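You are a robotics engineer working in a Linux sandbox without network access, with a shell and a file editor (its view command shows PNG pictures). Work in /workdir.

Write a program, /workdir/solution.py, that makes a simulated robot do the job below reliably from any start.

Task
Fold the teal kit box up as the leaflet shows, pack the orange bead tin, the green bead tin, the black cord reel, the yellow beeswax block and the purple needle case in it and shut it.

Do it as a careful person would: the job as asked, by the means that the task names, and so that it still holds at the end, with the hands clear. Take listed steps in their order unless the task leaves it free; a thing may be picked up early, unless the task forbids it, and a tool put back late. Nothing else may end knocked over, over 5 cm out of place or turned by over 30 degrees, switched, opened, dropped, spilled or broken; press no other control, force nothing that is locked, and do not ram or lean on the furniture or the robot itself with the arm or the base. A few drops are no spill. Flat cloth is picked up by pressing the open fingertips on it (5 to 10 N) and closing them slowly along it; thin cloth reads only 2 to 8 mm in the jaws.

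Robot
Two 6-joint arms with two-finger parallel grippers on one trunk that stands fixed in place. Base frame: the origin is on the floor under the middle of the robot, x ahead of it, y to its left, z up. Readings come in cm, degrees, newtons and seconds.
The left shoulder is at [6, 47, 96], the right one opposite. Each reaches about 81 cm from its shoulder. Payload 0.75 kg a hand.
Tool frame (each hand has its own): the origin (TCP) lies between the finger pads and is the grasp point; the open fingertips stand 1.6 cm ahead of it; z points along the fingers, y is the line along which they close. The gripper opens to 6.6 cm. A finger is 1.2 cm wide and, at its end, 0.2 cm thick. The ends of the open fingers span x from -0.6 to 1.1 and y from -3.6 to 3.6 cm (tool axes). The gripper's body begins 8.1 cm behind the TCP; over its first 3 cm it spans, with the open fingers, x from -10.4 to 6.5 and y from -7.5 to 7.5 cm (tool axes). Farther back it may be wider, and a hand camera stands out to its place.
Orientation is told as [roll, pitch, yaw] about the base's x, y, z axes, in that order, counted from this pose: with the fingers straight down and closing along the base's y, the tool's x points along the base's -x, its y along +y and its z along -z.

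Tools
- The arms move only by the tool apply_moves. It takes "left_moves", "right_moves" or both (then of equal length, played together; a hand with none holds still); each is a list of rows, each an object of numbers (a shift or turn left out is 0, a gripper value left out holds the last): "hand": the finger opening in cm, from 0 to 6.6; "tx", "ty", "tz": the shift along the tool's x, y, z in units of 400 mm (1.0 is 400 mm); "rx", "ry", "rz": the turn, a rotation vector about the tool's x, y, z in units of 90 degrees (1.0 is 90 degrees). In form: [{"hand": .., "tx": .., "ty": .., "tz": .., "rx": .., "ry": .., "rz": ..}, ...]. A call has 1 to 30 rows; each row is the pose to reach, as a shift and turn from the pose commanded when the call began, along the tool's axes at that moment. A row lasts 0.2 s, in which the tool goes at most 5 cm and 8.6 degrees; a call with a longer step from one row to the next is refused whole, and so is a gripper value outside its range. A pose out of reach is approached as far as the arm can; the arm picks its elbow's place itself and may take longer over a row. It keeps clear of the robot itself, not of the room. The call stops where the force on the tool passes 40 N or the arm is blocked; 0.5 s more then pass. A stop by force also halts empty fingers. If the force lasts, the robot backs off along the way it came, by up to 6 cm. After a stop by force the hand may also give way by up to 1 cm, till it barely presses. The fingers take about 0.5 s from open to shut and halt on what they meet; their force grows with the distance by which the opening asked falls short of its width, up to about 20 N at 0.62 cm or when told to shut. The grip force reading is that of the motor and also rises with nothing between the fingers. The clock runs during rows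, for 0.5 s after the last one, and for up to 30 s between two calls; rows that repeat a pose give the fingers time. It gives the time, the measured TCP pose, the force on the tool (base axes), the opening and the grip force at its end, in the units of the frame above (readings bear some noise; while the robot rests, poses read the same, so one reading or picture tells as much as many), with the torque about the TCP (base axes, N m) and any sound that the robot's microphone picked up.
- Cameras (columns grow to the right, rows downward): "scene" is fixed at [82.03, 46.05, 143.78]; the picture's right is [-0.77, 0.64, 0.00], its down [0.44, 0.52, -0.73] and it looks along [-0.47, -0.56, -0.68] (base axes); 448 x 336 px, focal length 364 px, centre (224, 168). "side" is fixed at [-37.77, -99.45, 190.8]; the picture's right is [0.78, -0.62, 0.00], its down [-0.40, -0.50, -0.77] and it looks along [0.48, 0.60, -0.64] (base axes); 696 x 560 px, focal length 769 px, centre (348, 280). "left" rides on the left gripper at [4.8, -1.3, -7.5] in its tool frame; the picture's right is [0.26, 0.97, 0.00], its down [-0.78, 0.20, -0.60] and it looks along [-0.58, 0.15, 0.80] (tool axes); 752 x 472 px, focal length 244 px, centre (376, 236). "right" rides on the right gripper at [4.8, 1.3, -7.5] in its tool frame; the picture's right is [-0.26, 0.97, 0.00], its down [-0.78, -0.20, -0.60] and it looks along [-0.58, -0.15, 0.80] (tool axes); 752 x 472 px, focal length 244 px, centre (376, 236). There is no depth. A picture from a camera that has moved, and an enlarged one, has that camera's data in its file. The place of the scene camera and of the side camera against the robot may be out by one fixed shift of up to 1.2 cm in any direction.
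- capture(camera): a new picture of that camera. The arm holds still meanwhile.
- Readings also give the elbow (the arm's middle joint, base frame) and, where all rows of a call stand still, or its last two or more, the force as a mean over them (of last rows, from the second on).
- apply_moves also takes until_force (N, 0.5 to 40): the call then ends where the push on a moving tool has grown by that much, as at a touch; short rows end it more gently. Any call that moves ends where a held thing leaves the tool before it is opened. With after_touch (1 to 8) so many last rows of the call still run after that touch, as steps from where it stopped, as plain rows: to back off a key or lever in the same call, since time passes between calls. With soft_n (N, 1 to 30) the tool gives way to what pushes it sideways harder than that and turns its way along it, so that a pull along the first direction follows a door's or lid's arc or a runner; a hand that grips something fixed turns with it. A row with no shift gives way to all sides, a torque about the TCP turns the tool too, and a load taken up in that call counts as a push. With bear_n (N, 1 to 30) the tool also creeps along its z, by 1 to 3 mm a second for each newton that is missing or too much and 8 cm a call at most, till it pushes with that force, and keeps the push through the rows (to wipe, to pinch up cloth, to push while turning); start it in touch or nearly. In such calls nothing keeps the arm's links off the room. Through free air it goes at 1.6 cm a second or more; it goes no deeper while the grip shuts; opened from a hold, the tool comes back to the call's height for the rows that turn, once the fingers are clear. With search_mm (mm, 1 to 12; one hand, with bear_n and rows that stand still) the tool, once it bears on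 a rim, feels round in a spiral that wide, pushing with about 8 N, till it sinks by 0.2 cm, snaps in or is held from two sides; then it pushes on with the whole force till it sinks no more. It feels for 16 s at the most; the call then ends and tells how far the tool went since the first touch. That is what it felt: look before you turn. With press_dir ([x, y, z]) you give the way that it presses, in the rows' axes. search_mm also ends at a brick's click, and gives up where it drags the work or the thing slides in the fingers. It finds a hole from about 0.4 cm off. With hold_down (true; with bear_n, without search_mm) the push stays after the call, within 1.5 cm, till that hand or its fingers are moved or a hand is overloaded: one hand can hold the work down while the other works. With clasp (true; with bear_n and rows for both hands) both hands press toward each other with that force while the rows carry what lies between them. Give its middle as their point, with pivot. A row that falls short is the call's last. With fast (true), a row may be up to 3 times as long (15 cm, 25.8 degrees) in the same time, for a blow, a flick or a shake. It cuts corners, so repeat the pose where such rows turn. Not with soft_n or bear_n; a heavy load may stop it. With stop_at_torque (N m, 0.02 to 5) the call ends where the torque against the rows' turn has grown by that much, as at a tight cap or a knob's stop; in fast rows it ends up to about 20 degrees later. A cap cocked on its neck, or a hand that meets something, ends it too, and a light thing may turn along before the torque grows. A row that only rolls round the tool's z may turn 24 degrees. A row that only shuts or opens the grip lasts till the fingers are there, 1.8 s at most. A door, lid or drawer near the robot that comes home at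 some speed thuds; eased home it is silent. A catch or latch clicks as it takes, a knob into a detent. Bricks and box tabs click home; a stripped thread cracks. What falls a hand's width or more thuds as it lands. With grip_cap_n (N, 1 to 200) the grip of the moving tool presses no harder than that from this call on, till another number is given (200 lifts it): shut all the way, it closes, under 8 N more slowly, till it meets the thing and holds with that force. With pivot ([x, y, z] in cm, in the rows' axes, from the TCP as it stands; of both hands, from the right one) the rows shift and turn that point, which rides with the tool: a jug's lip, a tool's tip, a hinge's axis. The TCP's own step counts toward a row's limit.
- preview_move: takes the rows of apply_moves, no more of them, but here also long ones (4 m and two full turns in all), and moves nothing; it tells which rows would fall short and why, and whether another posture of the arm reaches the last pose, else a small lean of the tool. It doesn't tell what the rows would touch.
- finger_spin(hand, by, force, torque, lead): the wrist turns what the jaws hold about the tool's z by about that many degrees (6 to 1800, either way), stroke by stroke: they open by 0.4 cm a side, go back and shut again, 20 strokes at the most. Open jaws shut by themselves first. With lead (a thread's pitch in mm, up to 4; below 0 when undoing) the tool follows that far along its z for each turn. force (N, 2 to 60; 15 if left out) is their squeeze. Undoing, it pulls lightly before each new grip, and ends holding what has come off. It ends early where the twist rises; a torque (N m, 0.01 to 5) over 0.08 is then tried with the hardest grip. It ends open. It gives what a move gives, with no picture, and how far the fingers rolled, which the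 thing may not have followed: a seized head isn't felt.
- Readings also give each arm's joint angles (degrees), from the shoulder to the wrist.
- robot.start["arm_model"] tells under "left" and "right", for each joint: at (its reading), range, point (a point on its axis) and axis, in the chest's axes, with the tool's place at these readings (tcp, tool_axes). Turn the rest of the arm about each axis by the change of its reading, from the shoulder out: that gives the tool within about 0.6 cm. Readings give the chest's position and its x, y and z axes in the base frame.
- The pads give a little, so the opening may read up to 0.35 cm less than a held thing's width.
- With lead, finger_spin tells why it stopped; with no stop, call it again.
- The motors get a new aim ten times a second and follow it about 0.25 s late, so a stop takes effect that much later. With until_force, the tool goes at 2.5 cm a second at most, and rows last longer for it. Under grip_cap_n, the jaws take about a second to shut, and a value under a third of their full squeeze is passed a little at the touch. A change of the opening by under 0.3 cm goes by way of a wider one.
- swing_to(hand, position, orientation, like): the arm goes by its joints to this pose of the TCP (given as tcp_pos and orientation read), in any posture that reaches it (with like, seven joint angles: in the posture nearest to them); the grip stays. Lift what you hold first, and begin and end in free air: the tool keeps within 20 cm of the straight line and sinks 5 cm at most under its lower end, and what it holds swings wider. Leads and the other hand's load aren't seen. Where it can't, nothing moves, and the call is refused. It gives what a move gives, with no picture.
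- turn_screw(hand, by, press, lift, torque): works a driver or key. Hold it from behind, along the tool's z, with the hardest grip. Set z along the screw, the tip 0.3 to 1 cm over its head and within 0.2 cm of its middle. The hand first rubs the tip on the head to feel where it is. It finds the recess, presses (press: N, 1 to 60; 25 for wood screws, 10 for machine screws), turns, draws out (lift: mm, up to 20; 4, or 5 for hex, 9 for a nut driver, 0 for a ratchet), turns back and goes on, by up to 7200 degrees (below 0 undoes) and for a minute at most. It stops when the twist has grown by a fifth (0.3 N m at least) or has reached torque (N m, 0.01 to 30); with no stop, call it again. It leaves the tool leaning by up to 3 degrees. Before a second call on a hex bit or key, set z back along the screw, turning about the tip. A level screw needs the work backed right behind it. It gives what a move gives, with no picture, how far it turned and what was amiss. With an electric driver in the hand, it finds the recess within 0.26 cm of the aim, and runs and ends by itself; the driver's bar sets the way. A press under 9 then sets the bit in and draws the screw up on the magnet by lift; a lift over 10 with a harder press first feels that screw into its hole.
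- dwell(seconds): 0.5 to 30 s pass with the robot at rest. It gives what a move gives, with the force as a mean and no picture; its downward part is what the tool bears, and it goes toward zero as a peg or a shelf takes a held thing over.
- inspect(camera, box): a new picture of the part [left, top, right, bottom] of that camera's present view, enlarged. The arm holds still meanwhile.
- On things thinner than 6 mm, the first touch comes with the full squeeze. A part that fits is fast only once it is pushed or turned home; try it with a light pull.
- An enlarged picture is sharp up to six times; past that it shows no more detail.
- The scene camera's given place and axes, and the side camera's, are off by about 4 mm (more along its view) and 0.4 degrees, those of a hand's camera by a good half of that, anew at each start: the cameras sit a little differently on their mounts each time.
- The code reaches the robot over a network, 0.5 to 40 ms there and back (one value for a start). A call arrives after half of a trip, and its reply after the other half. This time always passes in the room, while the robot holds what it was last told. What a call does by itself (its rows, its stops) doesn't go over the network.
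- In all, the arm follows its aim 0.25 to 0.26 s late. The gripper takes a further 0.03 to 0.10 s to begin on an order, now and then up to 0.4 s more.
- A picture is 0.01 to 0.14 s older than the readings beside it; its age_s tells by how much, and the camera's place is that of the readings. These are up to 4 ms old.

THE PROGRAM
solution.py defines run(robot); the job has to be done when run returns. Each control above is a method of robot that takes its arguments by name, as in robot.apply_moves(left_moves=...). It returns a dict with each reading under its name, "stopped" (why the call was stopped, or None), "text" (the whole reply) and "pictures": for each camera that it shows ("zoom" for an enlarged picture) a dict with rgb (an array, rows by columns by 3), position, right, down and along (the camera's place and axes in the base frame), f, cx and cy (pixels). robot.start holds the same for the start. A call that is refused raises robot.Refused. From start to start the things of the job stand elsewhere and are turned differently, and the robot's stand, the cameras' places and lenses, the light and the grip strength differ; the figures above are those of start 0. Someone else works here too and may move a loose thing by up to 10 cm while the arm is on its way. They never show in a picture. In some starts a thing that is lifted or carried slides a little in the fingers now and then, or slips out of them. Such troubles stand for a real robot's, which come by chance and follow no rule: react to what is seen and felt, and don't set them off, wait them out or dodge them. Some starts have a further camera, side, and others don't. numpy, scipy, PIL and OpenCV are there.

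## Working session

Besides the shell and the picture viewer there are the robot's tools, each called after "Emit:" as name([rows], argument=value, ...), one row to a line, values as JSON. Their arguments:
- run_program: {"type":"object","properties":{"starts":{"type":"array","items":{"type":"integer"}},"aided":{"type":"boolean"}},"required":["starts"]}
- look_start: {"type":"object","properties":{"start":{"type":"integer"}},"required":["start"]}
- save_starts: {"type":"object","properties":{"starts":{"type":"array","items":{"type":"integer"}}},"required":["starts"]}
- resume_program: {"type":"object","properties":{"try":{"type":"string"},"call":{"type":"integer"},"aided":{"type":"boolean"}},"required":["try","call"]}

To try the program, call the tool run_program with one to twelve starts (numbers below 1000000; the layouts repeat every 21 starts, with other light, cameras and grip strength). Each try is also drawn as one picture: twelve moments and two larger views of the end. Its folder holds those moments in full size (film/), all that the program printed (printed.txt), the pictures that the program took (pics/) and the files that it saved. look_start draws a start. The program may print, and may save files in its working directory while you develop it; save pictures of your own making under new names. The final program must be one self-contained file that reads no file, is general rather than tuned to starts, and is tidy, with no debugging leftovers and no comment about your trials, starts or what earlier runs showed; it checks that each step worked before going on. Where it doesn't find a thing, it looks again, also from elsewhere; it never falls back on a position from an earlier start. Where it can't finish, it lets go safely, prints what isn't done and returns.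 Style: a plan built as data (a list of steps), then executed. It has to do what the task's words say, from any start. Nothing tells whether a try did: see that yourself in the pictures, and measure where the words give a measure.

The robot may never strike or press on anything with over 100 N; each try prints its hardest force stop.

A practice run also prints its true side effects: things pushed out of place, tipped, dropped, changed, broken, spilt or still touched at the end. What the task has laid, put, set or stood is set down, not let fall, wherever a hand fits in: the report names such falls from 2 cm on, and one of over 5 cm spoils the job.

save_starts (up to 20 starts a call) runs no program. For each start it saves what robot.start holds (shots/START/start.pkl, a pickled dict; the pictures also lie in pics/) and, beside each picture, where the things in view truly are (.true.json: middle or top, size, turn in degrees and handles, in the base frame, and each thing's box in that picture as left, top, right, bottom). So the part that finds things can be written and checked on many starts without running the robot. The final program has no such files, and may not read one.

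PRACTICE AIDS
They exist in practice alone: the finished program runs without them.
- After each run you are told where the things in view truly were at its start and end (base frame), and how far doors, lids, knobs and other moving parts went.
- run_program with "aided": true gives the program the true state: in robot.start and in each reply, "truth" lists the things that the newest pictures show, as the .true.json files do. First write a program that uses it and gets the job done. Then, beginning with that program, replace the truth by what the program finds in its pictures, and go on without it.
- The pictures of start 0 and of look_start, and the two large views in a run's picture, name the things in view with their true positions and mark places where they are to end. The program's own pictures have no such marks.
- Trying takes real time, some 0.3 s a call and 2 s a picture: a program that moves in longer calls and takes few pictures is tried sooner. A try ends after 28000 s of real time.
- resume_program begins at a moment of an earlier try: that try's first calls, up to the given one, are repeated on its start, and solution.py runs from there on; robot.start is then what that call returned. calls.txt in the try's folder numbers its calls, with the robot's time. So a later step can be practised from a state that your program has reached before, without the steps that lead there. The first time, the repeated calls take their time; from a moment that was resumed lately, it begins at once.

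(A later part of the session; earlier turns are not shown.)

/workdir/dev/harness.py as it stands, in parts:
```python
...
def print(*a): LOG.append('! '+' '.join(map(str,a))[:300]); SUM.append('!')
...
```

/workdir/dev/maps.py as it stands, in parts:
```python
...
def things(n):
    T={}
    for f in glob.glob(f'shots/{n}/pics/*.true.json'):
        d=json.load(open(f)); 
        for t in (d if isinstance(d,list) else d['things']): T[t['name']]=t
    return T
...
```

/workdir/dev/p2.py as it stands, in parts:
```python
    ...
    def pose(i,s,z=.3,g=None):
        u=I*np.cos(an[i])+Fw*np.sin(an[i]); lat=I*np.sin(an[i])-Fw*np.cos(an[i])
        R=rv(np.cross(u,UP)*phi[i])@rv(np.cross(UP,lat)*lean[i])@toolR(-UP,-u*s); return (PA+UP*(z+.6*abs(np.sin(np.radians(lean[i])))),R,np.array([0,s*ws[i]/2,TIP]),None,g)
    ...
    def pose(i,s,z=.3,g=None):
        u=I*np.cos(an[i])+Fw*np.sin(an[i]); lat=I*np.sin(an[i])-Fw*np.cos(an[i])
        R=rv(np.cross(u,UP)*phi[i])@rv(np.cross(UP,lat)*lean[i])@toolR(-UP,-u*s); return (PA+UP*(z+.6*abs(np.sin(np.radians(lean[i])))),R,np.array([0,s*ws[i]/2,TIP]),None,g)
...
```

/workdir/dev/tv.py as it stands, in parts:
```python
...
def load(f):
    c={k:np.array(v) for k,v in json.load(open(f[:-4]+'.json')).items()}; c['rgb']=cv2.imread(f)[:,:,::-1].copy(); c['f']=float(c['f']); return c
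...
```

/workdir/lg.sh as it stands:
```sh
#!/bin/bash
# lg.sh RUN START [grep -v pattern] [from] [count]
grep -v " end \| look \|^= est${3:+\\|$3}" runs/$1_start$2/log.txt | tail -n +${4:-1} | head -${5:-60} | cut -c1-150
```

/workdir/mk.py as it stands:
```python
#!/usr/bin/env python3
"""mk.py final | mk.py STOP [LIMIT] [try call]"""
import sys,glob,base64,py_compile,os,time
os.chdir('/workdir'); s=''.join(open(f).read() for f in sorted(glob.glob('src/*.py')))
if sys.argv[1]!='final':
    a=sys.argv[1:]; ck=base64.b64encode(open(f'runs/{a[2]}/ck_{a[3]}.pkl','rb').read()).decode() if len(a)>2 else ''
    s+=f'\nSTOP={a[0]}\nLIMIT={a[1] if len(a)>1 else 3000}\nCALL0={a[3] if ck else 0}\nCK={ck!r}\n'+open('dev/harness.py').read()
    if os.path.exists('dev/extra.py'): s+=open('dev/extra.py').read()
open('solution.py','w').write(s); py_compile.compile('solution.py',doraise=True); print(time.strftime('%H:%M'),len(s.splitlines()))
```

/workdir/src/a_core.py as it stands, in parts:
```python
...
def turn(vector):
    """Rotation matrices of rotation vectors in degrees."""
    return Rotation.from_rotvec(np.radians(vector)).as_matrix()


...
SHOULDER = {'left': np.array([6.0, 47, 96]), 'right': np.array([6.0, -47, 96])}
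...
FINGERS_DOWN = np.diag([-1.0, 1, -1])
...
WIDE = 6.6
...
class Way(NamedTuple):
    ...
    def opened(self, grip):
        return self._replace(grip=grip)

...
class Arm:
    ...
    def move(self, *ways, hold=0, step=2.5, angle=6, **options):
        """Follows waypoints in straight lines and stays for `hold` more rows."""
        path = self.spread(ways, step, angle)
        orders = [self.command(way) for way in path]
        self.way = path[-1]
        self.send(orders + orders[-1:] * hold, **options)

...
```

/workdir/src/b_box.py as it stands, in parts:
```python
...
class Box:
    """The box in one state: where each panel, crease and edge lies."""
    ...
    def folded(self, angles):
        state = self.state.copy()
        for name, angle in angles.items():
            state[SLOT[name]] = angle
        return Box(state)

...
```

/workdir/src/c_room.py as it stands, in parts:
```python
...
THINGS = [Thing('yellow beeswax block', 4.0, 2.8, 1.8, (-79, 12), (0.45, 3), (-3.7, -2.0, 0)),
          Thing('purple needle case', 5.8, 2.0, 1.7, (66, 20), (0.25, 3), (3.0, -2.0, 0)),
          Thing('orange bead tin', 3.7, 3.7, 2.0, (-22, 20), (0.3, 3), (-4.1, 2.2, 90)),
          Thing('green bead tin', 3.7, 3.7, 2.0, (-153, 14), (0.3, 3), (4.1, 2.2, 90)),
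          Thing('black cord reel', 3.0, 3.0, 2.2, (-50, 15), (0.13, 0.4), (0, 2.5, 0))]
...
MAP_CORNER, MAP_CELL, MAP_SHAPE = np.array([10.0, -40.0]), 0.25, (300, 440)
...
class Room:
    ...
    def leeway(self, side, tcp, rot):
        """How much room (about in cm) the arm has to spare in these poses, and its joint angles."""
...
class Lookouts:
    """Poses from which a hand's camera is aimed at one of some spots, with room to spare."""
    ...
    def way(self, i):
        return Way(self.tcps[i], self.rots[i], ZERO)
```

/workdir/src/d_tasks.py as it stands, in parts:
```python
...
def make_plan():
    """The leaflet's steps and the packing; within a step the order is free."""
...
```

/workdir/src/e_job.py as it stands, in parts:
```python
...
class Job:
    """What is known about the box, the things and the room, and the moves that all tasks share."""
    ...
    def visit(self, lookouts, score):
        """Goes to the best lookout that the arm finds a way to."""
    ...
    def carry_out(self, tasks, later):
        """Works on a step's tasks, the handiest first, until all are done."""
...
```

Emit:
run_program(starts=[9,0,4], aided=true)

```text
start 9: the program ran to its end; ended at 62 s after 50 calls; force stops 0; side effects: kit box is still touched; picture: runs/080_start9/film.png
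truly, at the start (base frame, cm): teal kit box middle [37.9, 7.4, 74.1], turned -82.0 degrees; orange bead tin middle [39.0, -19.6, 75.0], turned 92.0 degrees; teal kit box inside top [38.1, 7.4, 74.3], turned -82.0 degrees; green bead tin middle [28.4, -14.0, 75.0], turned 93.0 degrees; black cord reel middle [47.0, -20.6, 75.1], turned -157.0 degrees; yellow beeswax block middle [52.5, -11.2, 74.9], turned -32.0 degrees; purple needle case middle [38.1, -11.8, 74.8], turned -72.0 degrees; teal kit box front wall middle [29.4, 6.2, 74.1], turned to -0.0 degrees (shut 90.0, open 0.0); teal kit box wall top middle [27.0, 5.8, 74.1], turned to -0.0 degrees (shut 90.0, open 0.0); teal kit box right side middle [39.4, -3.4, 74.1], turned to 0.0 degrees (shut 90.0, open 0.0); teal kit box inner wall middle [24.5, 5.5, 74.1], turned to 0.0 degrees (shut 90.0, open 0.0); teal kit box right front ear middle [30.7, -4.5, 74.1], turned to -0.0 degrees (shut 90.0, open 0.0); teal kit box back wall middle [46.4, 8.5, 74.1], turned to -0.0 degrees (shut 90.0, open 0.0); teal kit box left side middle [36.4, 18.1, 74.1], turned to 0.0 degrees (shut 90.0, open 0.0); teal kit box left front ear middle [27.7, 16.8, 74.1], turned to -0.0 degrees (shut 90.0, open 0.0); teal kit box right back ear middle [47.8, -2.2, 74.1], turned to 0.0 degrees (shut 90.0, open 0.0)
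truly, at the end (base frame, cm): teal kit box middle [38.0, 7.1, 74.1], turned -82.0 degrees; orange bead tin middle [39.0, -19.6, 75.0], turned 92.0 degrees; teal kit box inside top [38.2, 7.1, 74.3], turned -82.0 degrees; green bead tin middle [28.4, -14.0, 75.0], turned 93.0 degrees; black cord reel middle [47.0, -20.6, 75.1], turned -157.0 degrees; yellow beeswax block middle [52.5, -11.2, 74.9], turned -32.0 degrees; purple needle case middle [38.1, -11.8, 74.8], turned -72.0 degrees; teal kit box left side middle [36.5, 17.8, 74.2], turned to 0.3 degrees (shut 90.0, open 0.0); teal kit box left front ear middle [27.8, 16.5, 74.2], turned to 0.0 degrees (shut 90.0, open 0.0); teal kit box left back ear middle [44.9, 19.0, 74.2], turned to 0.0 degrees (shut 90.0, open 0.0); teal kit box front wall middle [29.5, 5.8, 74.2], turned to 0.0 degrees (shut 90.0, open 0.0); teal kit box back wall middle [46.5, 8.3, 74.1], turned to 0.0 degrees (shut 90.0, open 0.0); teal kit box wall top middle [27.1, 5.5, 74.2], turned to 0.0 degrees (shut 90.0, open 0.0); teal kit box inner wall middle [24.6, 5.1, 74.2], turned to 0.0 degrees (shut 90.0, open 0.0); teal kit box left lid wing middle [53.4, 19.1, 74.2], turned to 0.0 degrees (shut 90.0, open 0.0); teal kit box lid middle [54.5, 9.4, 74.2], turned to 0.0 degrees (shut 90.0, open 0.0)
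truly, parts that move: teal kit box front wall turns from 90 (shut) to 0 (open) degrees: -0 at the start, -0 to -0 on the way, 0 at the end; teal kit box wall top turns from 90 (shut) to 0 (open) degrees: -0 at the start, -0 to -0 on the way, 0 at the end; teal kit box right side turns from 90 (shut) to 0 (open) degrees: 0 at the start, 0 to 0 on the way, 0 at the end; teal kit box inner wall turns from 90 (shut) to 0 (open) degrees: 0 at the start, 0 to 0 on the way, 0 at the end; teal kit box right front ear turns from 90 (shut) to 0 (open) degrees: -0 at the start, -0 to -0 on the way, -0 at the end; teal kit box back wall turns from 90 (shut) to 0 (open) degrees: -0 at the start, -0 to -0 on the way, 0 at the end; teal kit box left side turns from 90 (shut) to 0 (open) degrees: 0 at the start, 0 to 0.3 on the way, 0.3 at the end; teal kit box left front ear turns from 90 (shut) to 0 (open) degrees: -0 at the start, -0 to -0 on the way, 0 at the end
LS-0 CRASH ", line 1006, in crack
    for steepest in (14, self.STEEP)[angle > 6:]:
                    ~~~~~~~~~~~~~~~~^^^^^^^^^^^^
TypeError: slice indices must be integers or None or have an __index__ method
 | calls 50 t 62 real 53 cpu 4

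start 0: the program ran to its end; ended at 72 s after 59 calls; force stops 0; side effects: kit box is still touched; kit box left side is still touched; picture: runs/080_start0/film.png
truly, at the start (base frame, cm): teal kit box middle [37.9, 0.2, 74.1], turned 14.0 degrees; orange bead tin middle [43.3, -22.2, 75.0], turned -88.0 degrees; teal kit box inside top [37.8, 0.3, 74.3], turned 14.0 degrees; green bead tin middle [33.0, -22.5, 75.0], turned 96.0 degrees; black cord reel middle [53.1, -14.1, 75.1], turned 121.0 degrees; yellow beeswax block middle [50.8, -20.9, 74.9], turned -136.0 degrees; purple needle case middle [59.8, -14.3, 74.8], turned 33.0 degrees; teal kit box back wall middle [35.8, 8.5, 74.1], turned to -0.0 degrees (shut 90.0, open 0.0); teal kit box lid middle [33.8, 16.3, 74.1], turned to -0.0 degrees (shut 90.0, open 0.0); teal kit box left back ear middle [25.3, 5.7, 74.1], turned to 0.0 degrees (shut 90.0, open 0.0); teal kit box left lid wing middle [24.2, 14.1, 74.1], turned to 0.0 degrees (shut 90.0, open 0.0); teal kit box right back ear middle [46.2, 11.1, 74.1], turned to 0.0 degrees (shut 90.0, open 0.0); teal kit box left side middle [27.4, -2.5, 74.1], turned to 0.0 degrees (shut 90.0, open 0.0); teal kit box right lid wing middle [43.2, 19.0, 74.1], turned to 0.0 degrees (shut 90.0, open 0.0); teal kit box right side middle [48.4, 2.8, 74.1], turned to 0.0 degrees (shut 90.0, open 0.0); teal kit box lid flap middle [31.9, 23.6, 74.1], turned to 0.0 degrees (shut 90.0, open 0.0)
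truly, at the end (base frame, cm): teal kit box middle [46.3, 12.2, 74.1], turned 29.0 degrees; orange bead tin middle [43.3, -22.2, 75.0], turned -88.0 degrees; teal kit box inside top [46.2, 12.3, 74.3], turned 29.0 degrees; green bead tin middle [33.0, -22.5, 75.0], turned 96.0 degrees; black cord reel middle [53.1, -14.1, 75.1], turned 121.0 degrees; yellow beeswax block middle [50.8, -20.9, 74.9], turned -136.0 degrees; purple needle case middle [59.8, -14.3, 74.8], turned 33.0 degrees; teal kit box left side middle [36.8, 7.0, 74.2], turned to 0.2 degrees (shut 90.0, open 0.0); teal kit box left back ear middle [32.7, 14.5, 74.2], turned to 0.7 degrees (shut 90.0, open 0.0); teal kit box left front ear middle [41.0, -0.7, 74.2], turned to 0.3 degrees (shut 90.0, open 0.0); teal kit box back wall middle [42.2, 19.7, 74.1], turned to 0.0 degrees (shut 90.0, open 0.0); teal kit box front wall middle [50.4, 4.7, 74.2], turned to 0.1 degrees (shut 90.0, open 0.0); teal kit box wall top middle [51.6, 2.5, 74.2], turned to 0.0 degrees (shut 90.0, open 0.0); teal kit box left lid wing middle [29.6, 22.3, 74.2], turned to 0.2 degrees (shut 90.0, open 0.0); teal kit box inner wall middle [52.8, 0.3, 74.2], turned to 0.0 degrees (shut 90.0, open 0.0); teal kit box lid middle [38.3, 26.8, 74.2], turned to 0.0 degrees (shut 90.0, open 0.0)
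truly, parts that move: teal kit box back wall turns from 90 (shut) to 0 (open) degrees: -0 at the start, -0 to -0 on the way, 0 at the end; teal kit box lid turns from 90 (shut) to 0 (open) degrees: -0 at the start, -0 to -0 on the way, 0 at the end; teal kit box left back ear turns from 90 (shut) to 0 (open) degrees: 0 at the start, 0 to 0.7 on the way, 0.7 at the end; teal kit box left lid wing turns from 90 (shut) to 0 (open) degrees: 0 at the start, 0 to 0.2 on the way, 0.2 at the end; teal kit box right back ear turns from 90 (shut) to 0 (open) degrees: 0 at the start, 0 to 0 on the way, 0 at the end; teal kit box left side turns from 90 (shut) to 0 (open) degrees: 0 at the start, 0 to 0.2 on the way, 0.2 at the end; teal kit box right lid wing turns from 90 (shut) to 0 (open) degrees: 0 at the start, 0 to 0 on the way, 0 at the end; teal kit box right side turns from 90 (shut) to 0 (open) degrees: 0 at the start, 0 to 0 on the way, 0 at the end
LS1 CRASH ", line 1006, in crack
    for steepest in (14, self.STEEP)[angle > 6:]:
                    ~~~~~~~~~~~~~~~~^^^^^^^^^^^^
TypeError: slice indices must be integers or None or have an __index__ method
 | calls 59 t 72 real 70 cpu 8

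start 4: the program ran to its end; ended at 56 s after 47 calls; force stops 0; side effects: kit box is still touched; kit box right side is still touched; picture: runs/080_start4/film.png
truly, at the start (base frame, cm): teal kit box middle [38.5, 36.5, 74.1], turned -134.0 degrees; orange bead tin middle [29.8, 1.4, 75.0], turned 157.0 degrees; teal kit box inside top [38.7, 36.4, 74.3], turned -134.0 degrees; green bead tin middle [28.3, 9.5, 75.0], turned -92.0 degrees; black cord reel middle [48.3, -4.1, 75.1], turned -46.0 degrees; yellow beeswax block middle [39.0, 2.6, 74.9], turned 6.0 degrees; purple needle case middle [55.3, -0.4, 74.8], turned -23.0 degrees; teal kit box right side middle [31.0, 28.8, 74.1], turned to 0.0 degrees (shut 90.0, open 0.0); teal kit box right back ear middle [37.1, 22.9, 74.1], turned to 0.0 degrees (shut 90.0, open 0.0); teal kit box back wall middle [44.7, 30.6, 74.1], turned to -0.0 degrees (shut 90.0, open 0.0); teal kit box right front ear middle [24.7, 34.9, 74.1], turned to -0.0 degrees (shut 90.0, open 0.0); teal kit box front wall middle [32.4, 42.5, 74.1], turned to -0.0 degrees (shut 90.0, open 0.0); teal kit box wall top middle [30.6, 44.2, 74.1], turned to -0.0 degrees (shut 90.0, open 0.0); teal kit box inner wall middle [28.8, 45.9, 74.1], turned to -0.0 degrees (shut 90.0, open 0.0); teal kit box right lid wing middle [43.8, 17.7, 74.1], turned to 0.0 degrees (shut 90.0, open 0.0); teal kit box lid middle [50.5, 24.9, 74.1], turned to -0.0 degrees (shut 90.0, open 0.0)
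truly, at the end (base frame, cm): teal kit box middle [38.6, 36.6, 74.1], turned -134.0 degrees; orange bead tin middle [29.8, 1.4, 75.0], turned 157.0 degrees; teal kit box inside top [38.7, 36.4, 74.3], turned -134.0 degrees; green bead tin middle [28.3, 9.5, 75.0], turned -92.0 degrees; black cord reel middle [48.3, -4.1, 75.1], turned -46.0 degrees; yellow beeswax block middle [39.0, 2.6, 74.9], turned 6.0 degrees; purple needle case middle [55.3, -0.4, 74.8], turned -23.0 degrees; teal kit box right side middle [31.0, 28.8, 74.2], turned to 0.1 degrees (shut 90.0, open 0.0); teal kit box right front ear middle [24.8, 35.0, 74.2], turned to 0.0 degrees (shut 90.0, open 0.0); teal kit box right back ear middle [37.2, 22.9, 74.2], turned to 0.0 degrees (shut 90.0, open 0.0); teal kit box front wall middle [32.4, 42.5, 74.1], turned to 0.0 degrees (shut 90.0, open 0.0); teal kit box back wall middle [44.7, 30.6, 74.1], turned to 0.0 degrees (shut 90.0, open 0.0); teal kit box wall top middle [30.7, 44.3, 74.2], turned to -0.0 degrees (shut 90.0, open 0.0); teal kit box inner wall middle [28.9, 46.0, 74.2], turned to -0.0 degrees (shut 90.0, open 0.0); teal kit box right lid wing middle [43.9, 17.8, 74.2], turned to 0.0 degrees (shut 90.0, open 0.0); teal kit box lid middle [50.5, 25.0, 74.2], turned to 0.0 degrees (shut 90.0, open 0.0)
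truly, parts that move: teal kit box right side turns from 90 (shut) to 0 (open) degrees: 0 at the start, 0 to 0.1 on the way, 0.1 at the end; teal kit box right back ear turns from 90 (shut) to 0 (open) degrees: 0 at the start, 0 to 0 on the way, 0 at the end; teal kit box back wall turns from 90 (shut) to 0 (open) degrees: -0 at the start, -0 to -0 on the way, 0 at the end; teal kit box right front ear turns from 90 (shut) to 0 (open) degrees: -0 at the start, -0 to -0 on the way, 0 at the end; teal kit box front wall turns from 90 (shut) to 0 (open) degrees: -0 at the start, -0 to -0 on the way, 0 at the end; teal kit box wall top turns from 90 (shut) to 0 (open) degrees: -0 at the start, -0 to -0 on the way, -0 at the end; teal kit box inner wall turns from 90 (shut) to 0 (open) degrees: -0 at the start, -0 to -0 on the way, -0 at the end; teal kit box right lid wing turns from 90 (shut) to 0 (open) degrees: 0 at the start, 0 to 0 on the way, 0 at the end
RS-0 CRASH ", line 1006, in crack
    for steepest in (14, self.STEEP)[angle > 6:]:
                    ~~~~~~~~~~~~~~~~^^^^^^^^^^^^
TypeError: slice indices must be integers or None or have an __index__ method
 | calls 47 t 56 real 49 cpu 4
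```

```bash
cd /workdir && sed -i 's/for steepest in (14, self.STEEP)\[angle > 6:\]:/for steepest in (14, self.STEEP) if angle < 6 else (self.STEEP,):/' src/d_tasks.py && cat > dev/smoke.py <<'E'
"""smoke.py ck.pkl... : kinematic mock, every task succeeds"""
import sys,glob,pickle,zlib,time,traceback
exec(''.join(open(f).read() for f in sorted(glob.glob('/workdir/src/*.py'))))
START=pickle.load(open('/workdir/shots/0/start.pkl','rb'))
class Mock:
    class Refused(Exception): pass
    def __init__(s):
        s.start=START; s.rep={k:v for k,v in START.items() if k!='pictures'}; s.rep['stopped']=None; s.n=0; s.t=0; s.held=0.2
        s.pose={h:(np.array(START[h+'_tcp_pos']),Rotation.from_euler('xyz',START[h+'_orientation'],degrees=True).as_matrix()@FINGERS_DOWN) for h in SHOULDER}
    def out(s):
        s.n+=1
        for h,(p,R) in s.pose.items(): s.rep[h+'_tcp_pos']=p.tolist(); s.rep[h+'_orientation']=Rotation.from_matrix(R@FINGERS_DOWN).as_euler('xyz',degrees=True).tolist()
        return dict(s.rep)
    def swing_to(s,hand,position,orientation,like):
        s.pose[hand]=np.array(position),Rotation.from_euler('xyz',orientation,degrees=True).as_matrix()@FINGERS_DOWN; s.t+=2; return s.out()
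    def dwell(s,seconds): s.t+=seconds; return s.out()
    def apply_moves(s,**k):
        for h in SHOULDER:
            rows=k.get(h+'_moves')
            if rows:
                assert len(rows)<=30; p,R=s.pose[h]; s.t+=.5+.2*len(rows)
                for r in rows:
                    assert np.isfinite(list(r.values())).all()
                    s.pose[h]=p+R@[r['tx'],r['ty'],r['tz']]*40,R@turn(np.array([r['rx'],r['ry'],r['rz']])*90)
                    if 'hand' in r: s.rep[h+'_gripper_width']=r['hand'] or s.held
                    room=J.room.leeway(h,*s.pose[h])[0]
                    if room<WORST.get(J.cur.name,(9,))[0]: WORST[J.cur.name]=(round(float(room),1),h)
        return s.out()
def look(s,expected=None,arm=None):
    s.box=s.box.folded({**(expected or {})}); s.robot.t+=4
    lo=Lookouts(s.left,s.room,s.box,[s.box.origin],(30,37),(0,17,32)); s.visit(lo,-lo.effort-lo.sights[:,2]); s.left.move(s.left.way.opened(WIDE))
Job.look=look; Job.shoot=lambda s,a,p=None:None; Job.spot=lambda s,t,v:True
measure_thing=lambda thing,view,near,bare:(setattr(J.robot,'held',thing.width),J.things[thing].copy())[1]
def note(s,*v):
    if v[0] in('route','aside'): OUT.append(' '.join(str(np.round(x,1)) if not isinstance(x,str) else x for x in v))
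Job.note=note
_att=Job.attempt
def att(s,tasks):
    s.cur=tasks[0]; s.robot.held=.9 if isinstance(s.cur,RollOver) else .2; _att(s,tasks); OUT.append(tasks[0].name)
Job.attempt=att
for f in sys.argv[1:]:
    c=pickle.load(open(f,'rb')); WORST={}; OUT=[]; J=job=Job(Mock()); plan=make_plan(); t0=time.time()
    job.box=Box(c['box']); job.things={t:c['things'][t.name] for t in THINGS}; job.rightmost=c['rightmost']
    m=np.unpackbits(np.frombuffer(zlib.decompress(c['clutter']),np.uint8))[:MAP_SHAPE[0]*MAP_SHAPE[1]].reshape(MAP_SHAPE)>0
    job.room.to_clutter=ndimage.distance_transform_edt(~m)*MAP_CELL; job.room.far_edge=np.tile(c['edge'].astype(float),(MAP_SHAPE[0],1)); job.room.table=c['table'].astype(float)
    del plan[:len(plan)-c['step']]
    try:
        while plan: job.carry_out(plan[0][1],[t for _,ts in plan[1:] for t in ts]); plan.pop(0)
    except Exception: OUT.append(traceback.format_exc()[-600:])
    print(f,np.round(c['box'][:3]),'|'.join(OUT),{k:v for k,v in WORST.items() if v[0]<0},'calls',job.robot.n,'t %.0f cpu %.0f'%(job.robot.t,time.time()-t0),'\n')
E
ls runs/080_start*/ck*; python3 dev/smoke.py runs/080_start9/ck_43.pkl runs/080_start0/ck_42.pkl runs/080_start4/ck_40.pkl
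```

```text
runs/080_start0/ck_42.pkl
runs/080_start4/ck_41.pkl
runs/080_start9/ck_43.pkl
runs/080_start9/ck_43.pkl [ 38.   7. -83.] left side|left side|route [  40.   14. -130.] 2.8 7.6 1|right side|right side|left front ear|right front ear|left back ear|right back ear|route [ 40.  16. 130.] 3.0 17.5 1|wall top|wall top|front wall|front wall|inner wall|route [48. 16. 90.] 2.4 6.4 1|left wing|left wing|right wing|right wing|route [ 54.  22. 130.] 3.2 6.9 1|flap|flap|route [ 38.   6. -40.] 0.8 70.4 3|route [ 38.   6. -40.] 0.8 11.6 1|back wall|yellow beeswax block|yellow beeswax block|purple needle case|purple needle case|orange bead tin|green bead tin|black cord reel|black cord reel|lid {'left side': (-0.6, 'left')} calls 538 t 1039 cpu 13 

runs/080_start0/ck_42.pkl [39.  0. 15.] route [44. 14. 40.] 3.1 23.2 1|left side|left side|right side|right side|left front ear|right front ear|left back ear|right back ear|route [ 40.  16. 130.] 3.0 12.2 1|wall top|wall top|front wall|front wall|inner wall|route [52. 16. 80.] 3.4 9.0 1|left wing|left wing|right wing|right wing|route [ 56.  22. 120.] 3.0 6.6 1|flap|flap|route [ 34.   8. -10.] 1.4 22.1 1|back wall|yellow beeswax block|purple needle case|orange bead tin|green bead tin|black cord reel|black cord reel|lid {} calls 491 t 968 cpu 13 
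Traceback (most recent call last):
  File "/workdir/dev/smoke.py", line 42, in <module>
    c=pickle.load(open(f,'rb')); WORST={}; OUT=[]; J=job=Job(Mock()); plan=make_plan(); t0=time.time()
                  ~~~~^^^^^^^^
FileNotFoundError: [Errno 2] No such file or directory: 'runs/080_start4/ck_40.pkl'
```

```bash
cd /workdir && ./mk.py 5 1500
```

```text
01:00 1902
```

Emit:
run_program(starts=[9,0,4], aided=true)

```text
start 9: the program ran to its end; ended at 728 s after 402 calls; force stops 1, the hardest at 40 N; side effects: none; picture: runs/081_start9/film.png
truly, at the start (base frame, cm): teal kit box middle [37.9, 7.4, 74.1], turned -82.0 degrees; orange bead tin middle [39.0, -19.6, 75.0], turned 92.0 degrees; teal kit box inside top [38.1, 7.4, 74.3], turned -82.0 degrees; green bead tin middle [28.4, -14.0, 75.0], turned 93.0 degrees; black cord reel middle [47.0, -20.6, 75.1], turned -157.0 degrees; yellow beeswax block middle [52.5, -11.2, 74.9], turned -32.0 degrees; purple needle case middle [38.1, -11.8, 74.8], turned -72.0 degrees; teal kit box front wall middle [29.4, 6.2, 74.1], turned to -0.0 degrees (shut 90.0, open 0.0); teal kit box wall top middle [27.0, 5.8, 74.1], turned to -0.0 degrees (shut 90.0, open 0.0); teal kit box right side middle [39.4, -3.4, 74.1], turned to 0.0 degrees (shut 90.0, open 0.0); teal kit box inner wall middle [24.5, 5.5, 74.1], turned to 0.0 degrees (shut 90.0, open 0.0); teal kit box right front ear middle [30.7, -4.5, 74.1], turned to -0.0 degrees (shut 90.0, open 0.0); teal kit box back wall middle [46.4, 8.5, 74.1], turned to -0.0 degrees (shut 90.0, open 0.0); teal kit box left side middle [36.4, 18.1, 74.1], turned to 0.0 degrees (shut 90.0, open 0.0); teal kit box left front ear middle [27.7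, 16.8, 74.1], turned to -0.0 degrees (shut 90.0, open 0.0); teal kit box right back ear middle [47.8, -2.2, 74.1], turned to 0.0 degrees (shut 90.0, open 0.0)
truly, at the end (base frame, cm): teal kit box middle [30.3, 6.9, 74.2], turned 143.0 degrees; orange bead tin middle [39.0, -19.6, 75.0], turned 92.0 degrees; teal kit box inside top [30.2, 6.8, 74.3], turned 143.0 degrees; green bead tin middle [29.8, -21.5, 75.0], turned 124.0 degrees; black cord reel middle [47.0, -20.6, 75.1], turned -157.0 degrees; yellow beeswax block middle [52.5, -11.2, 74.9], turned -32.0 degrees; purple needle case middle [38.1, -11.8, 74.8], turned -72.0 degrees; teal kit box wall top middle [34.0, 11.8, 78.5], turned to 77.0 degrees (shut 90.0, open 0.0); teal kit box inner wall middle [33.7, 11.5, 76.5], turned to 101.8 degrees (shut 90.0, open 0.0); teal kit box front wall middle [34.2, 12.1, 76.3], turned to 89.5 degrees (shut 90.0, open 0.0); teal kit box right front ear middle [29.1, 15.4, 76.4], turned to 89.5 degrees (shut 90.0, open 0.0); teal kit box right side middle [23.3, 12.1, 76.3], turned to 88.4 degrees (shut 90.0, open 0.0); teal kit box left front ear middle [38.8, 8.2, 76.4], turned to 89.5 degrees (shut 90.0, open 0.0); teal kit box right back ear middle [21.5, 5.6, 76.4], turned to 85.4 degrees (shut 90.0, open 0.0); teal kit box left side middle [37.3, 1.7, 76.3], turned to 88.4 degrees (shut 90.0, open 0.0); teal kit box left back ear middle [31.6, -1.8, 76.4], turned to 86.6 degrees (shut 90.0, open 0.0)
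truly, parts that move: teal kit box front wall turns from 90 (shut) to 0 (open) degrees: -0 at the start, -0.4 to 90.8 on the way, 89.5 at the end; teal kit box wall top turns from 90 (shut) to 0 (open) degrees: -0 at the start, -0.1 to 102.9 on the way, 77 at the end; teal kit box right side turns from 90 (shut) to 0 (open) degrees: 0 at the start, 0 to 139.7 on the way, 88.4 at the end; teal kit box inner wall turns from 90 (shut) to 0 (open) degrees: 0 at the start, -1 to 107.8 on the way, 101.8 at the end; teal kit box right front ear turns from 90 (shut) to 0 (open) degrees: -0 at the start, -6.5 to 137.6 on the way, 89.5 at the end; teal kit box back wall turns from 90 (shut) to 0 (open) degrees: -0 at the start, -0.4 to 0.3 on the way, 0 at the end; teal kit box left side turns from 90 (shut) to 0 (open) degrees: 0 at the start, 0 to 140.4 on the way, 88.4 at the end; teal kit box left front ear turns from 90 (shut) to 0 (open) degrees: -0 at the start, -7.8 to 141.6 on the way, 89.5 at the end
LS28 LS72 LS78 LS79 LS79 LS79 LS79 RS26 RS72 ! RS75 RS79 RS80 RS80 LF79 RF75 LB87 RB88 WT-11 WT3 WT41 FW26 FW44 IW180 | calls 402 t 728 real 594 cpu 27

start 0: the program ran to its end; ended at 540 s after 317 calls; force stops 0; side effects: none; picture: runs/081_start0/film.png
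truly, at the start (base frame, cm): teal kit box middle [37.9, 0.2, 74.1], turned 14.0 degrees; orange bead tin middle [43.3, -22.2, 75.0], turned -88.0 degrees; teal kit box inside top [37.8, 0.3, 74.3], turned 14.0 degrees; green bead tin middle [33.0, -22.5, 75.0], turned 96.0 degrees; black cord reel middle [53.1, -14.1, 75.1], turned 121.0 degrees; yellow beeswax block middle [50.8, -20.9, 74.9], turned -136.0 degrees; purple needle case middle [59.8, -14.3, 74.8], turned 33.0 degrees; teal kit box back wall middle [35.8, 8.5, 74.1], turned to -0.0 degrees (shut 90.0, open 0.0); teal kit box lid middle [33.8, 16.3, 74.1], turned to -0.0 degrees (shut 90.0, open 0.0); teal kit box left back ear middle [25.3, 5.7, 74.1], turned to 0.0 degrees (shut 90.0, open 0.0); teal kit box left lid wing middle [24.2, 14.1, 74.1], turned to 0.0 degrees (shut 90.0, open 0.0); teal kit box right back ear middle [46.2, 11.1, 74.1], turned to 0.0 degrees (shut 90.0, open 0.0); teal kit box left side middle [27.4, -2.5, 74.1], turned to 0.0 degrees (shut 90.0, open 0.0); teal kit box right lid wing middle [43.2, 19.0, 74.1], turned to 0.0 degrees (shut 90.0, open 0.0); teal kit box right side middle [48.4, 2.8, 74.1], turned to 0.0 degrees (shut 90.0, open 0.0); teal kit box lid flap middle [31.9, 23.6, 74.1], turned to 0.0 degrees (shut 90.0, open 0.0)
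truly, at the end (base frame, cm): teal kit box middle [27.5, -1.9, 74.2], turned -71.0 degrees; orange bead tin middle [43.3, -22.2, 75.0], turned -88.0 degrees; teal kit box inside top [27.7, -1.8, 74.3], turned -71.0 degrees; green bead tin middle [33.0, -22.5, 75.0], turned 96.0 degrees; black cord reel middle [53.1, -14.1, 75.1], turned 121.0 degrees; yellow beeswax block middle [50.8, -20.9, 74.9], turned -136.0 degrees; purple needle case middle [59.8, -14.3, 74.8], turned 33.0 degrees; teal kit box left back ear middle [32.2, 10.8, 75.2], turned to 0.9 degrees (shut 90.0, open 0.0); teal kit box left side middle [24.1, 8.1, 75.2], turned to 29.3 degrees (shut 90.0, open 0.0); teal kit box left front ear middle [18.3, 4.7, 77.5], turned to 79.7 degrees (shut 90.0, open 0.0); teal kit box left lid wing middle [40.3, 12.9, 74.2], turned to 1.4 degrees (shut 90.0, open 0.0); teal kit box back wall middle [35.6, 0.9, 74.2], turned to -0.2 degrees (shut 90.0, open 0.0); teal kit box right back ear middle [35.8, -6.7, 77.1], turned to 86.2 degrees (shut 90.0, open 0.0); teal kit box lid middle [43.2, 3.6, 74.1], turned to 0.2 degrees (shut 90.0, open 0.0); teal kit box right front ear middle [23.6, -10.7, 77.2], turned to 79.2 degrees (shut 90.0, open 0.0); teal kit box front wall middle [19.4, -4.7, 74.1], turned to -1.1 degrees (shut 90.0, open 0.0)
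truly, parts that move: teal kit box back wall turns from 90 (shut) to 0 (open) degrees: -0 at the start, -1 to 2.2 on the way, -0.2 at the end; teal kit box lid turns from 90 (shut) to 0 (open) degrees: -0 at the start, -0.2 to 1.7 on the way, 0.2 at the end; teal kit box left back ear turns from 90 (shut) to 0 (open) degrees: 0 at the start, -10.3 to 0.9 on the way, 0.9 at the end; teal kit box left lid wing turns from 90 (shut) to 0 (open) degrees: 0 at the start, 0 to 1.6 on the way, 1.4 at the end; teal kit box right back ear turns from 90 (shut) to 0 (open) degrees: 0 at the start, -7.4 to 147.7 on the way, 86.2 at the end; teal kit box left side turns from 90 (shut) to 0 (open) degrees: 0 at the start, 0 to 140.6 on the way, 29.3 at the end; teal kit box right lid wing turns from 90 (shut) to 0 (open) degrees: 0 at the start, 0 to 0.5 on the way, 0.5 at the end; teal kit box right side turns from 90 (shut) to 0 (open) degrees: 0 at the start, 0 to 140 on the way, 66.8 at the end
LS25 LS72 LS77 LS78 LS81 RS17 LS82 RS32 RS70 RS76 LS83 RS77 RS79 RS80 RS81 LF81 RF82 RB88 LB-0 TROUBLE the box can't be made out | calls 317 t 540 real 453 cpu 30

start 4: the program ran to its end; ended at 749 s after 436 calls; force stops 3, the hardest at 49 N; side effects: none; picture: runs/081_start4/film.png
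truly, at the start (base frame, cm): teal kit box middle [38.5, 36.5, 74.1], turned -134.0 degrees; orange bead tin middle [29.8, 1.4, 75.0], turned 157.0 degrees; teal kit box inside top [38.7, 36.4, 74.3], turned -134.0 degrees; green bead tin middle [28.3, 9.5, 75.0], turned -92.0 degrees; black cord reel middle [48.3, -4.1, 75.1], turned -46.0 degrees; yellow beeswax block middle [39.0, 2.6, 74.9], turned 6.0 degrees; purple needle case middle [55.3, -0.4, 74.8], turned -23.0 degrees; teal kit box right side middle [31.0, 28.8, 74.1], turned to 0.0 degrees (shut 90.0, open 0.0); teal kit box right back ear middle [37.1, 22.9, 74.1], turned to 0.0 degrees (shut 90.0, open 0.0); teal kit box back wall middle [44.7, 30.6, 74.1], turned to -0.0 degrees (shut 90.0, open 0.0); teal kit box right front ear middle [24.7, 34.9, 74.1], turned to -0.0 degrees (shut 90.0, open 0.0); teal kit box front wall middle [32.4, 42.5, 74.1], turned to -0.0 degrees (shut 90.0, open 0.0); teal kit box wall top middle [30.6, 44.2, 74.1], turned to -0.0 degrees (shut 90.0, open 0.0); teal kit box inner wall middle [28.8, 45.9, 74.1], turned to -0.0 degrees (shut 90.0, open 0.0); teal kit box right lid wing middle [43.8, 17.7, 74.1], turned to 0.0 degrees (shut 90.0, open 0.0); teal kit box lid middle [50.5, 24.9, 74.1], turned to -0.0 degrees (shut 90.0, open 0.0)
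truly, at the end (base frame, cm): teal kit box middle [51.6, 35.2, 74.2], turned -51.0 degrees; orange bead tin middle [29.8, 1.4, 75.0], turned 157.0 degrees; teal kit box inside top [51.8, 35.4, 74.3], turned -51.0 degrees; green bead tin middle [28.3, 9.5, 75.0], turned -92.0 degrees; black cord reel middle [48.3, -4.1, 75.1], turned -46.0 degrees; yellow beeswax block middle [36.1, -4.0, 74.9], turned -45.0 degrees; purple needle case middle [55.3, -0.4, 74.8], turned -23.0 degrees; teal kit box inner wall middle [44.4, 29.5, 80.4], turned to 25.8 degrees (shut 90.0, open 0.0); teal kit box wall top middle [44.5, 29.5, 78.0], turned to 10.3 degrees (shut 90.0, open 0.0); teal kit box left front ear middle [42.3, 36.2, 76.9], turned to 77.8 degrees (shut 90.0, open 0.0); teal kit box front wall middle [45.6, 30.4, 75.9], turned to 54.1 degrees (shut 90.0, open 0.0); teal kit box right front ear middle [50.6, 26.0, 76.9], turned to 77.8 degrees (shut 90.0, open 0.0); teal kit box left side middle [45.9, 42.4, 76.3], turned to 76.5 degrees (shut 90.0, open 0.0); teal kit box right side middle [57.4, 28.1, 76.3], turned to 76.4 degrees (shut 90.0, open 0.0); teal kit box left back ear middle [52.2, 44.4, 76.8], turned to 88.2 degrees (shut 90.0, open 0.0); teal kit box right back ear middle [60.7, 33.8, 76.8], turned to 87.3 degrees (shut 90.0, open 0.0)
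truly, parts that move: teal kit box right side turns from 90 (shut) to 0 (open) degrees: 0 at the start, 0 to 137.9 on the way, 76.4 at the end; teal kit box right back ear turns from 90 (shut) to 0 (open) degrees: 0 at the start, -3.9 to 148.8 on the way, 87.3 at the end; teal kit box back wall turns from 90 (shut) to 0 (open) degrees: -0 at the start, -0.3 to 3.1 on the way, -0 at the end; teal kit box right front ear turns from 90 (shut) to 0 (open) degrees: -0 at the start, -3.9 to 141.3 on the way, 77.8 at the end; teal kit box front wall turns from 90 (shut) to 0 (open) degrees: -0 at the start, -0.6 to 94.5 on the way, 54.1 at the end; teal kit box wall top turns from 90 (shut) to 0 (open) degrees: -0 at the start, -1 to 60.2 on the way, 10.3 at the end; teal kit box inner wall turns from 90 (shut) to 0 (open) degrees: -0 at the start, -1 to 82.5 on the way, 25.8 at the end; teal kit box right lid wing turns from 90 (shut) to 0 (open) degrees: 0 at the start, 0 to 0.3 on the way, 0.3 at the end
RS16 RS58 RS73 RS76 RS78 ! RS79 RS80 ! LS27 LS76 LS77 LS80 LS81 LF75 RF79 LB90 RB88 WT-14 WT-1 WT21 FW15 FW37 FW55 ! IW23 IW7 IW101 IW102 TROUBLE the inner wall doesn't stay as it should | calls 436 t 749 real 639 cpu 22
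```

```bash
cd /workdir && ./lg.sh 081 9 'level\|shut' 1 36; echo ...; grep -n "^# " runs/081_start9/log.txt | tr '\n' ';' | cut -c1-1200
```

```text
survey [37.7,7.15,-82.77]  @37.9,7.4,-82 t0 [-0.64,-0.03] [-0.44,0.31] [-0.5,-0.65] [-0.75,-0.1] [-0.43,-0.52]
# left side call 43 t=49
  55 tilt [[-2.19,0.22],[3.49,1.85]] w5.91 g10 F23 | LS26 @38.0,7.1,-82 t0
  59 tilt [[0.3,0.35],[3.09,3.15]] w3.96 g10 F29 | LS57 @37.8,7.7,-82 t0
= tru LS28 @37.7,8.0,-82 t0
# left side call 63 t=91
  66 scoop [[-0.76,1.69],[2.91,0.22]] w3.96 g0 F2 | LS28 @37.7,8.0,-82 t0
  67 grip [[1.1,1.94],[1.65,1.7]] w0.60 g19 F3 | LS48 @37.7,7.6,-84 t0
  68 turned [[-1.57,1.86],[-1.44,1.98]] w0.18 g33 F7 | LS132 @37.7,8.1,-82 t0
  69 opened [[-2.58,0.39],[-0.74,2.11]] w2.52 g0 F11 | LS120 @37.8,7.9,-82 t0
  71 pressed [[-1.49,0.35],[-0.65,1.17]] w1.17 g0 F22 | LS134 @37.5,8.1,-82 t0
= tru LS72 @37.7,7.6,-81 t0
# left side call 75 t=113
  78 scoop [[-2.85,2.26],[1.11,2.27]] w3.96 g0 F2 | LS72 @37.8,7.4,-81 t0
  79 grip [[0.37,2.66],[0.55,2.66]] w0.18 g33 F0 | LS89 @37.5,8.0,-82 t0
  80 turned [[-1.25,1.85],[-1.12,1.97]] w0.18 g33 F8 | LS133 @37.6,8.0,-81 t0
  81 opened [[-2.47,0.37],[-0.61,2.12]] w2.55 g0 F11 | LS123 @37.7,7.9,-81 t0
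  83 pressed [[-0.81,0.45],[-0.27,1.01]] w0.78 g9 F24 | LS140 @37.4,8.2,-81 t0
= tru LS78 @37.7,7.2,-81 t0
# left side call 87 t=132
  90 scoop [[-3.25,2.41],[0.74,2.43]] w3.99 g0 F2 | LS78 @37.7,7.1,-81 t0
  91 grip [[0.04,2.72],[0.22,2.72]] w0.18 g33 F0 | LS89 @37.6,7.3,-81 t0
  92 turned [[-1.48,1.87],[-1.35,1.99]] w0.18 g33 F8 | LS132 @37.5,7.4,-81 t0
  93 opened [[-2.7,0.36],[-0.84,2.1]] w2.55 g0 F10 | LS123 @37.6,7.2,-81 t0
  STOP stopped in row 5 (left hand): the held thing left the tool; the commanded pose is now the measured one
  95 pressed [[-1.05,0.5],[-0.29,1.3]] w1.11 g4 F0 | LS130 @37.3,7.5,-81 t0
= tru LS79 @38.0,6.3,-81 t0
# left side call 99 t=151
  99 route [40.0,14.0,-120.0] 3.26 6.69 1 w6.60 g0 F-0 | LS79 @38.0,6.3,-81 t0
  111 scoop [[-3.22,2.34],[0.77,2.35]] w3.99 g0 F3 | LS79 @40.6,14.7,-119 t0
  112 grip [[0.07,2.75],[0.25,2.75]] w0.18 g33 F-5 | LS89 @40.6,14.9,-119 t1
  113 turned [[-1.24,1.7],[-1.11,1.82]] w0.18 g33 F7 | LS132 @40.4,15.1,-119 t0
  114 opened [[-2.08,0.37],[-0.46,1.88]] w2.22 g0 F12 | LS122 @40.4,15.0,-119 t0
  116 pressed [[-0.55,0.37],[-0.25,0.66]] w0.42 g0 F24 | LS135 @40.2,15.0,-119 t0
= tru LS79 LF-1 LB-1 @40.1,14.0,-119 t0
# left side call 120 t=187
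...
2:# left side call 43 t=49;15:# left side call 63 t=91;25:# left side call 75 t=113;35:# left side call 87 t=132;46:# left side call 99 t=151;58:# left side call 120 t=187;68:# left side call 132 t=206;78:# right side call 144 t=226;90:# right side call 164 t=260;100:# right side call 176 t=282;112:# right side call 188 t=300;123:# right side call 200 t=320;134:# right side call 212 t=339;144:# left front ear call 224 t=358;150:# right front ear call 233 t=378;156:# left back ear call 243 t=397;162:# right back ear call 254 t=430;168:# wall top call 264 t=462;183:# wall top call 297 t=529;191:# wall top call 313 t=561;201:# front wall call 325 t=583;212:# front wall call 344 t=617;228:# inner wall call 378 t=683;
```

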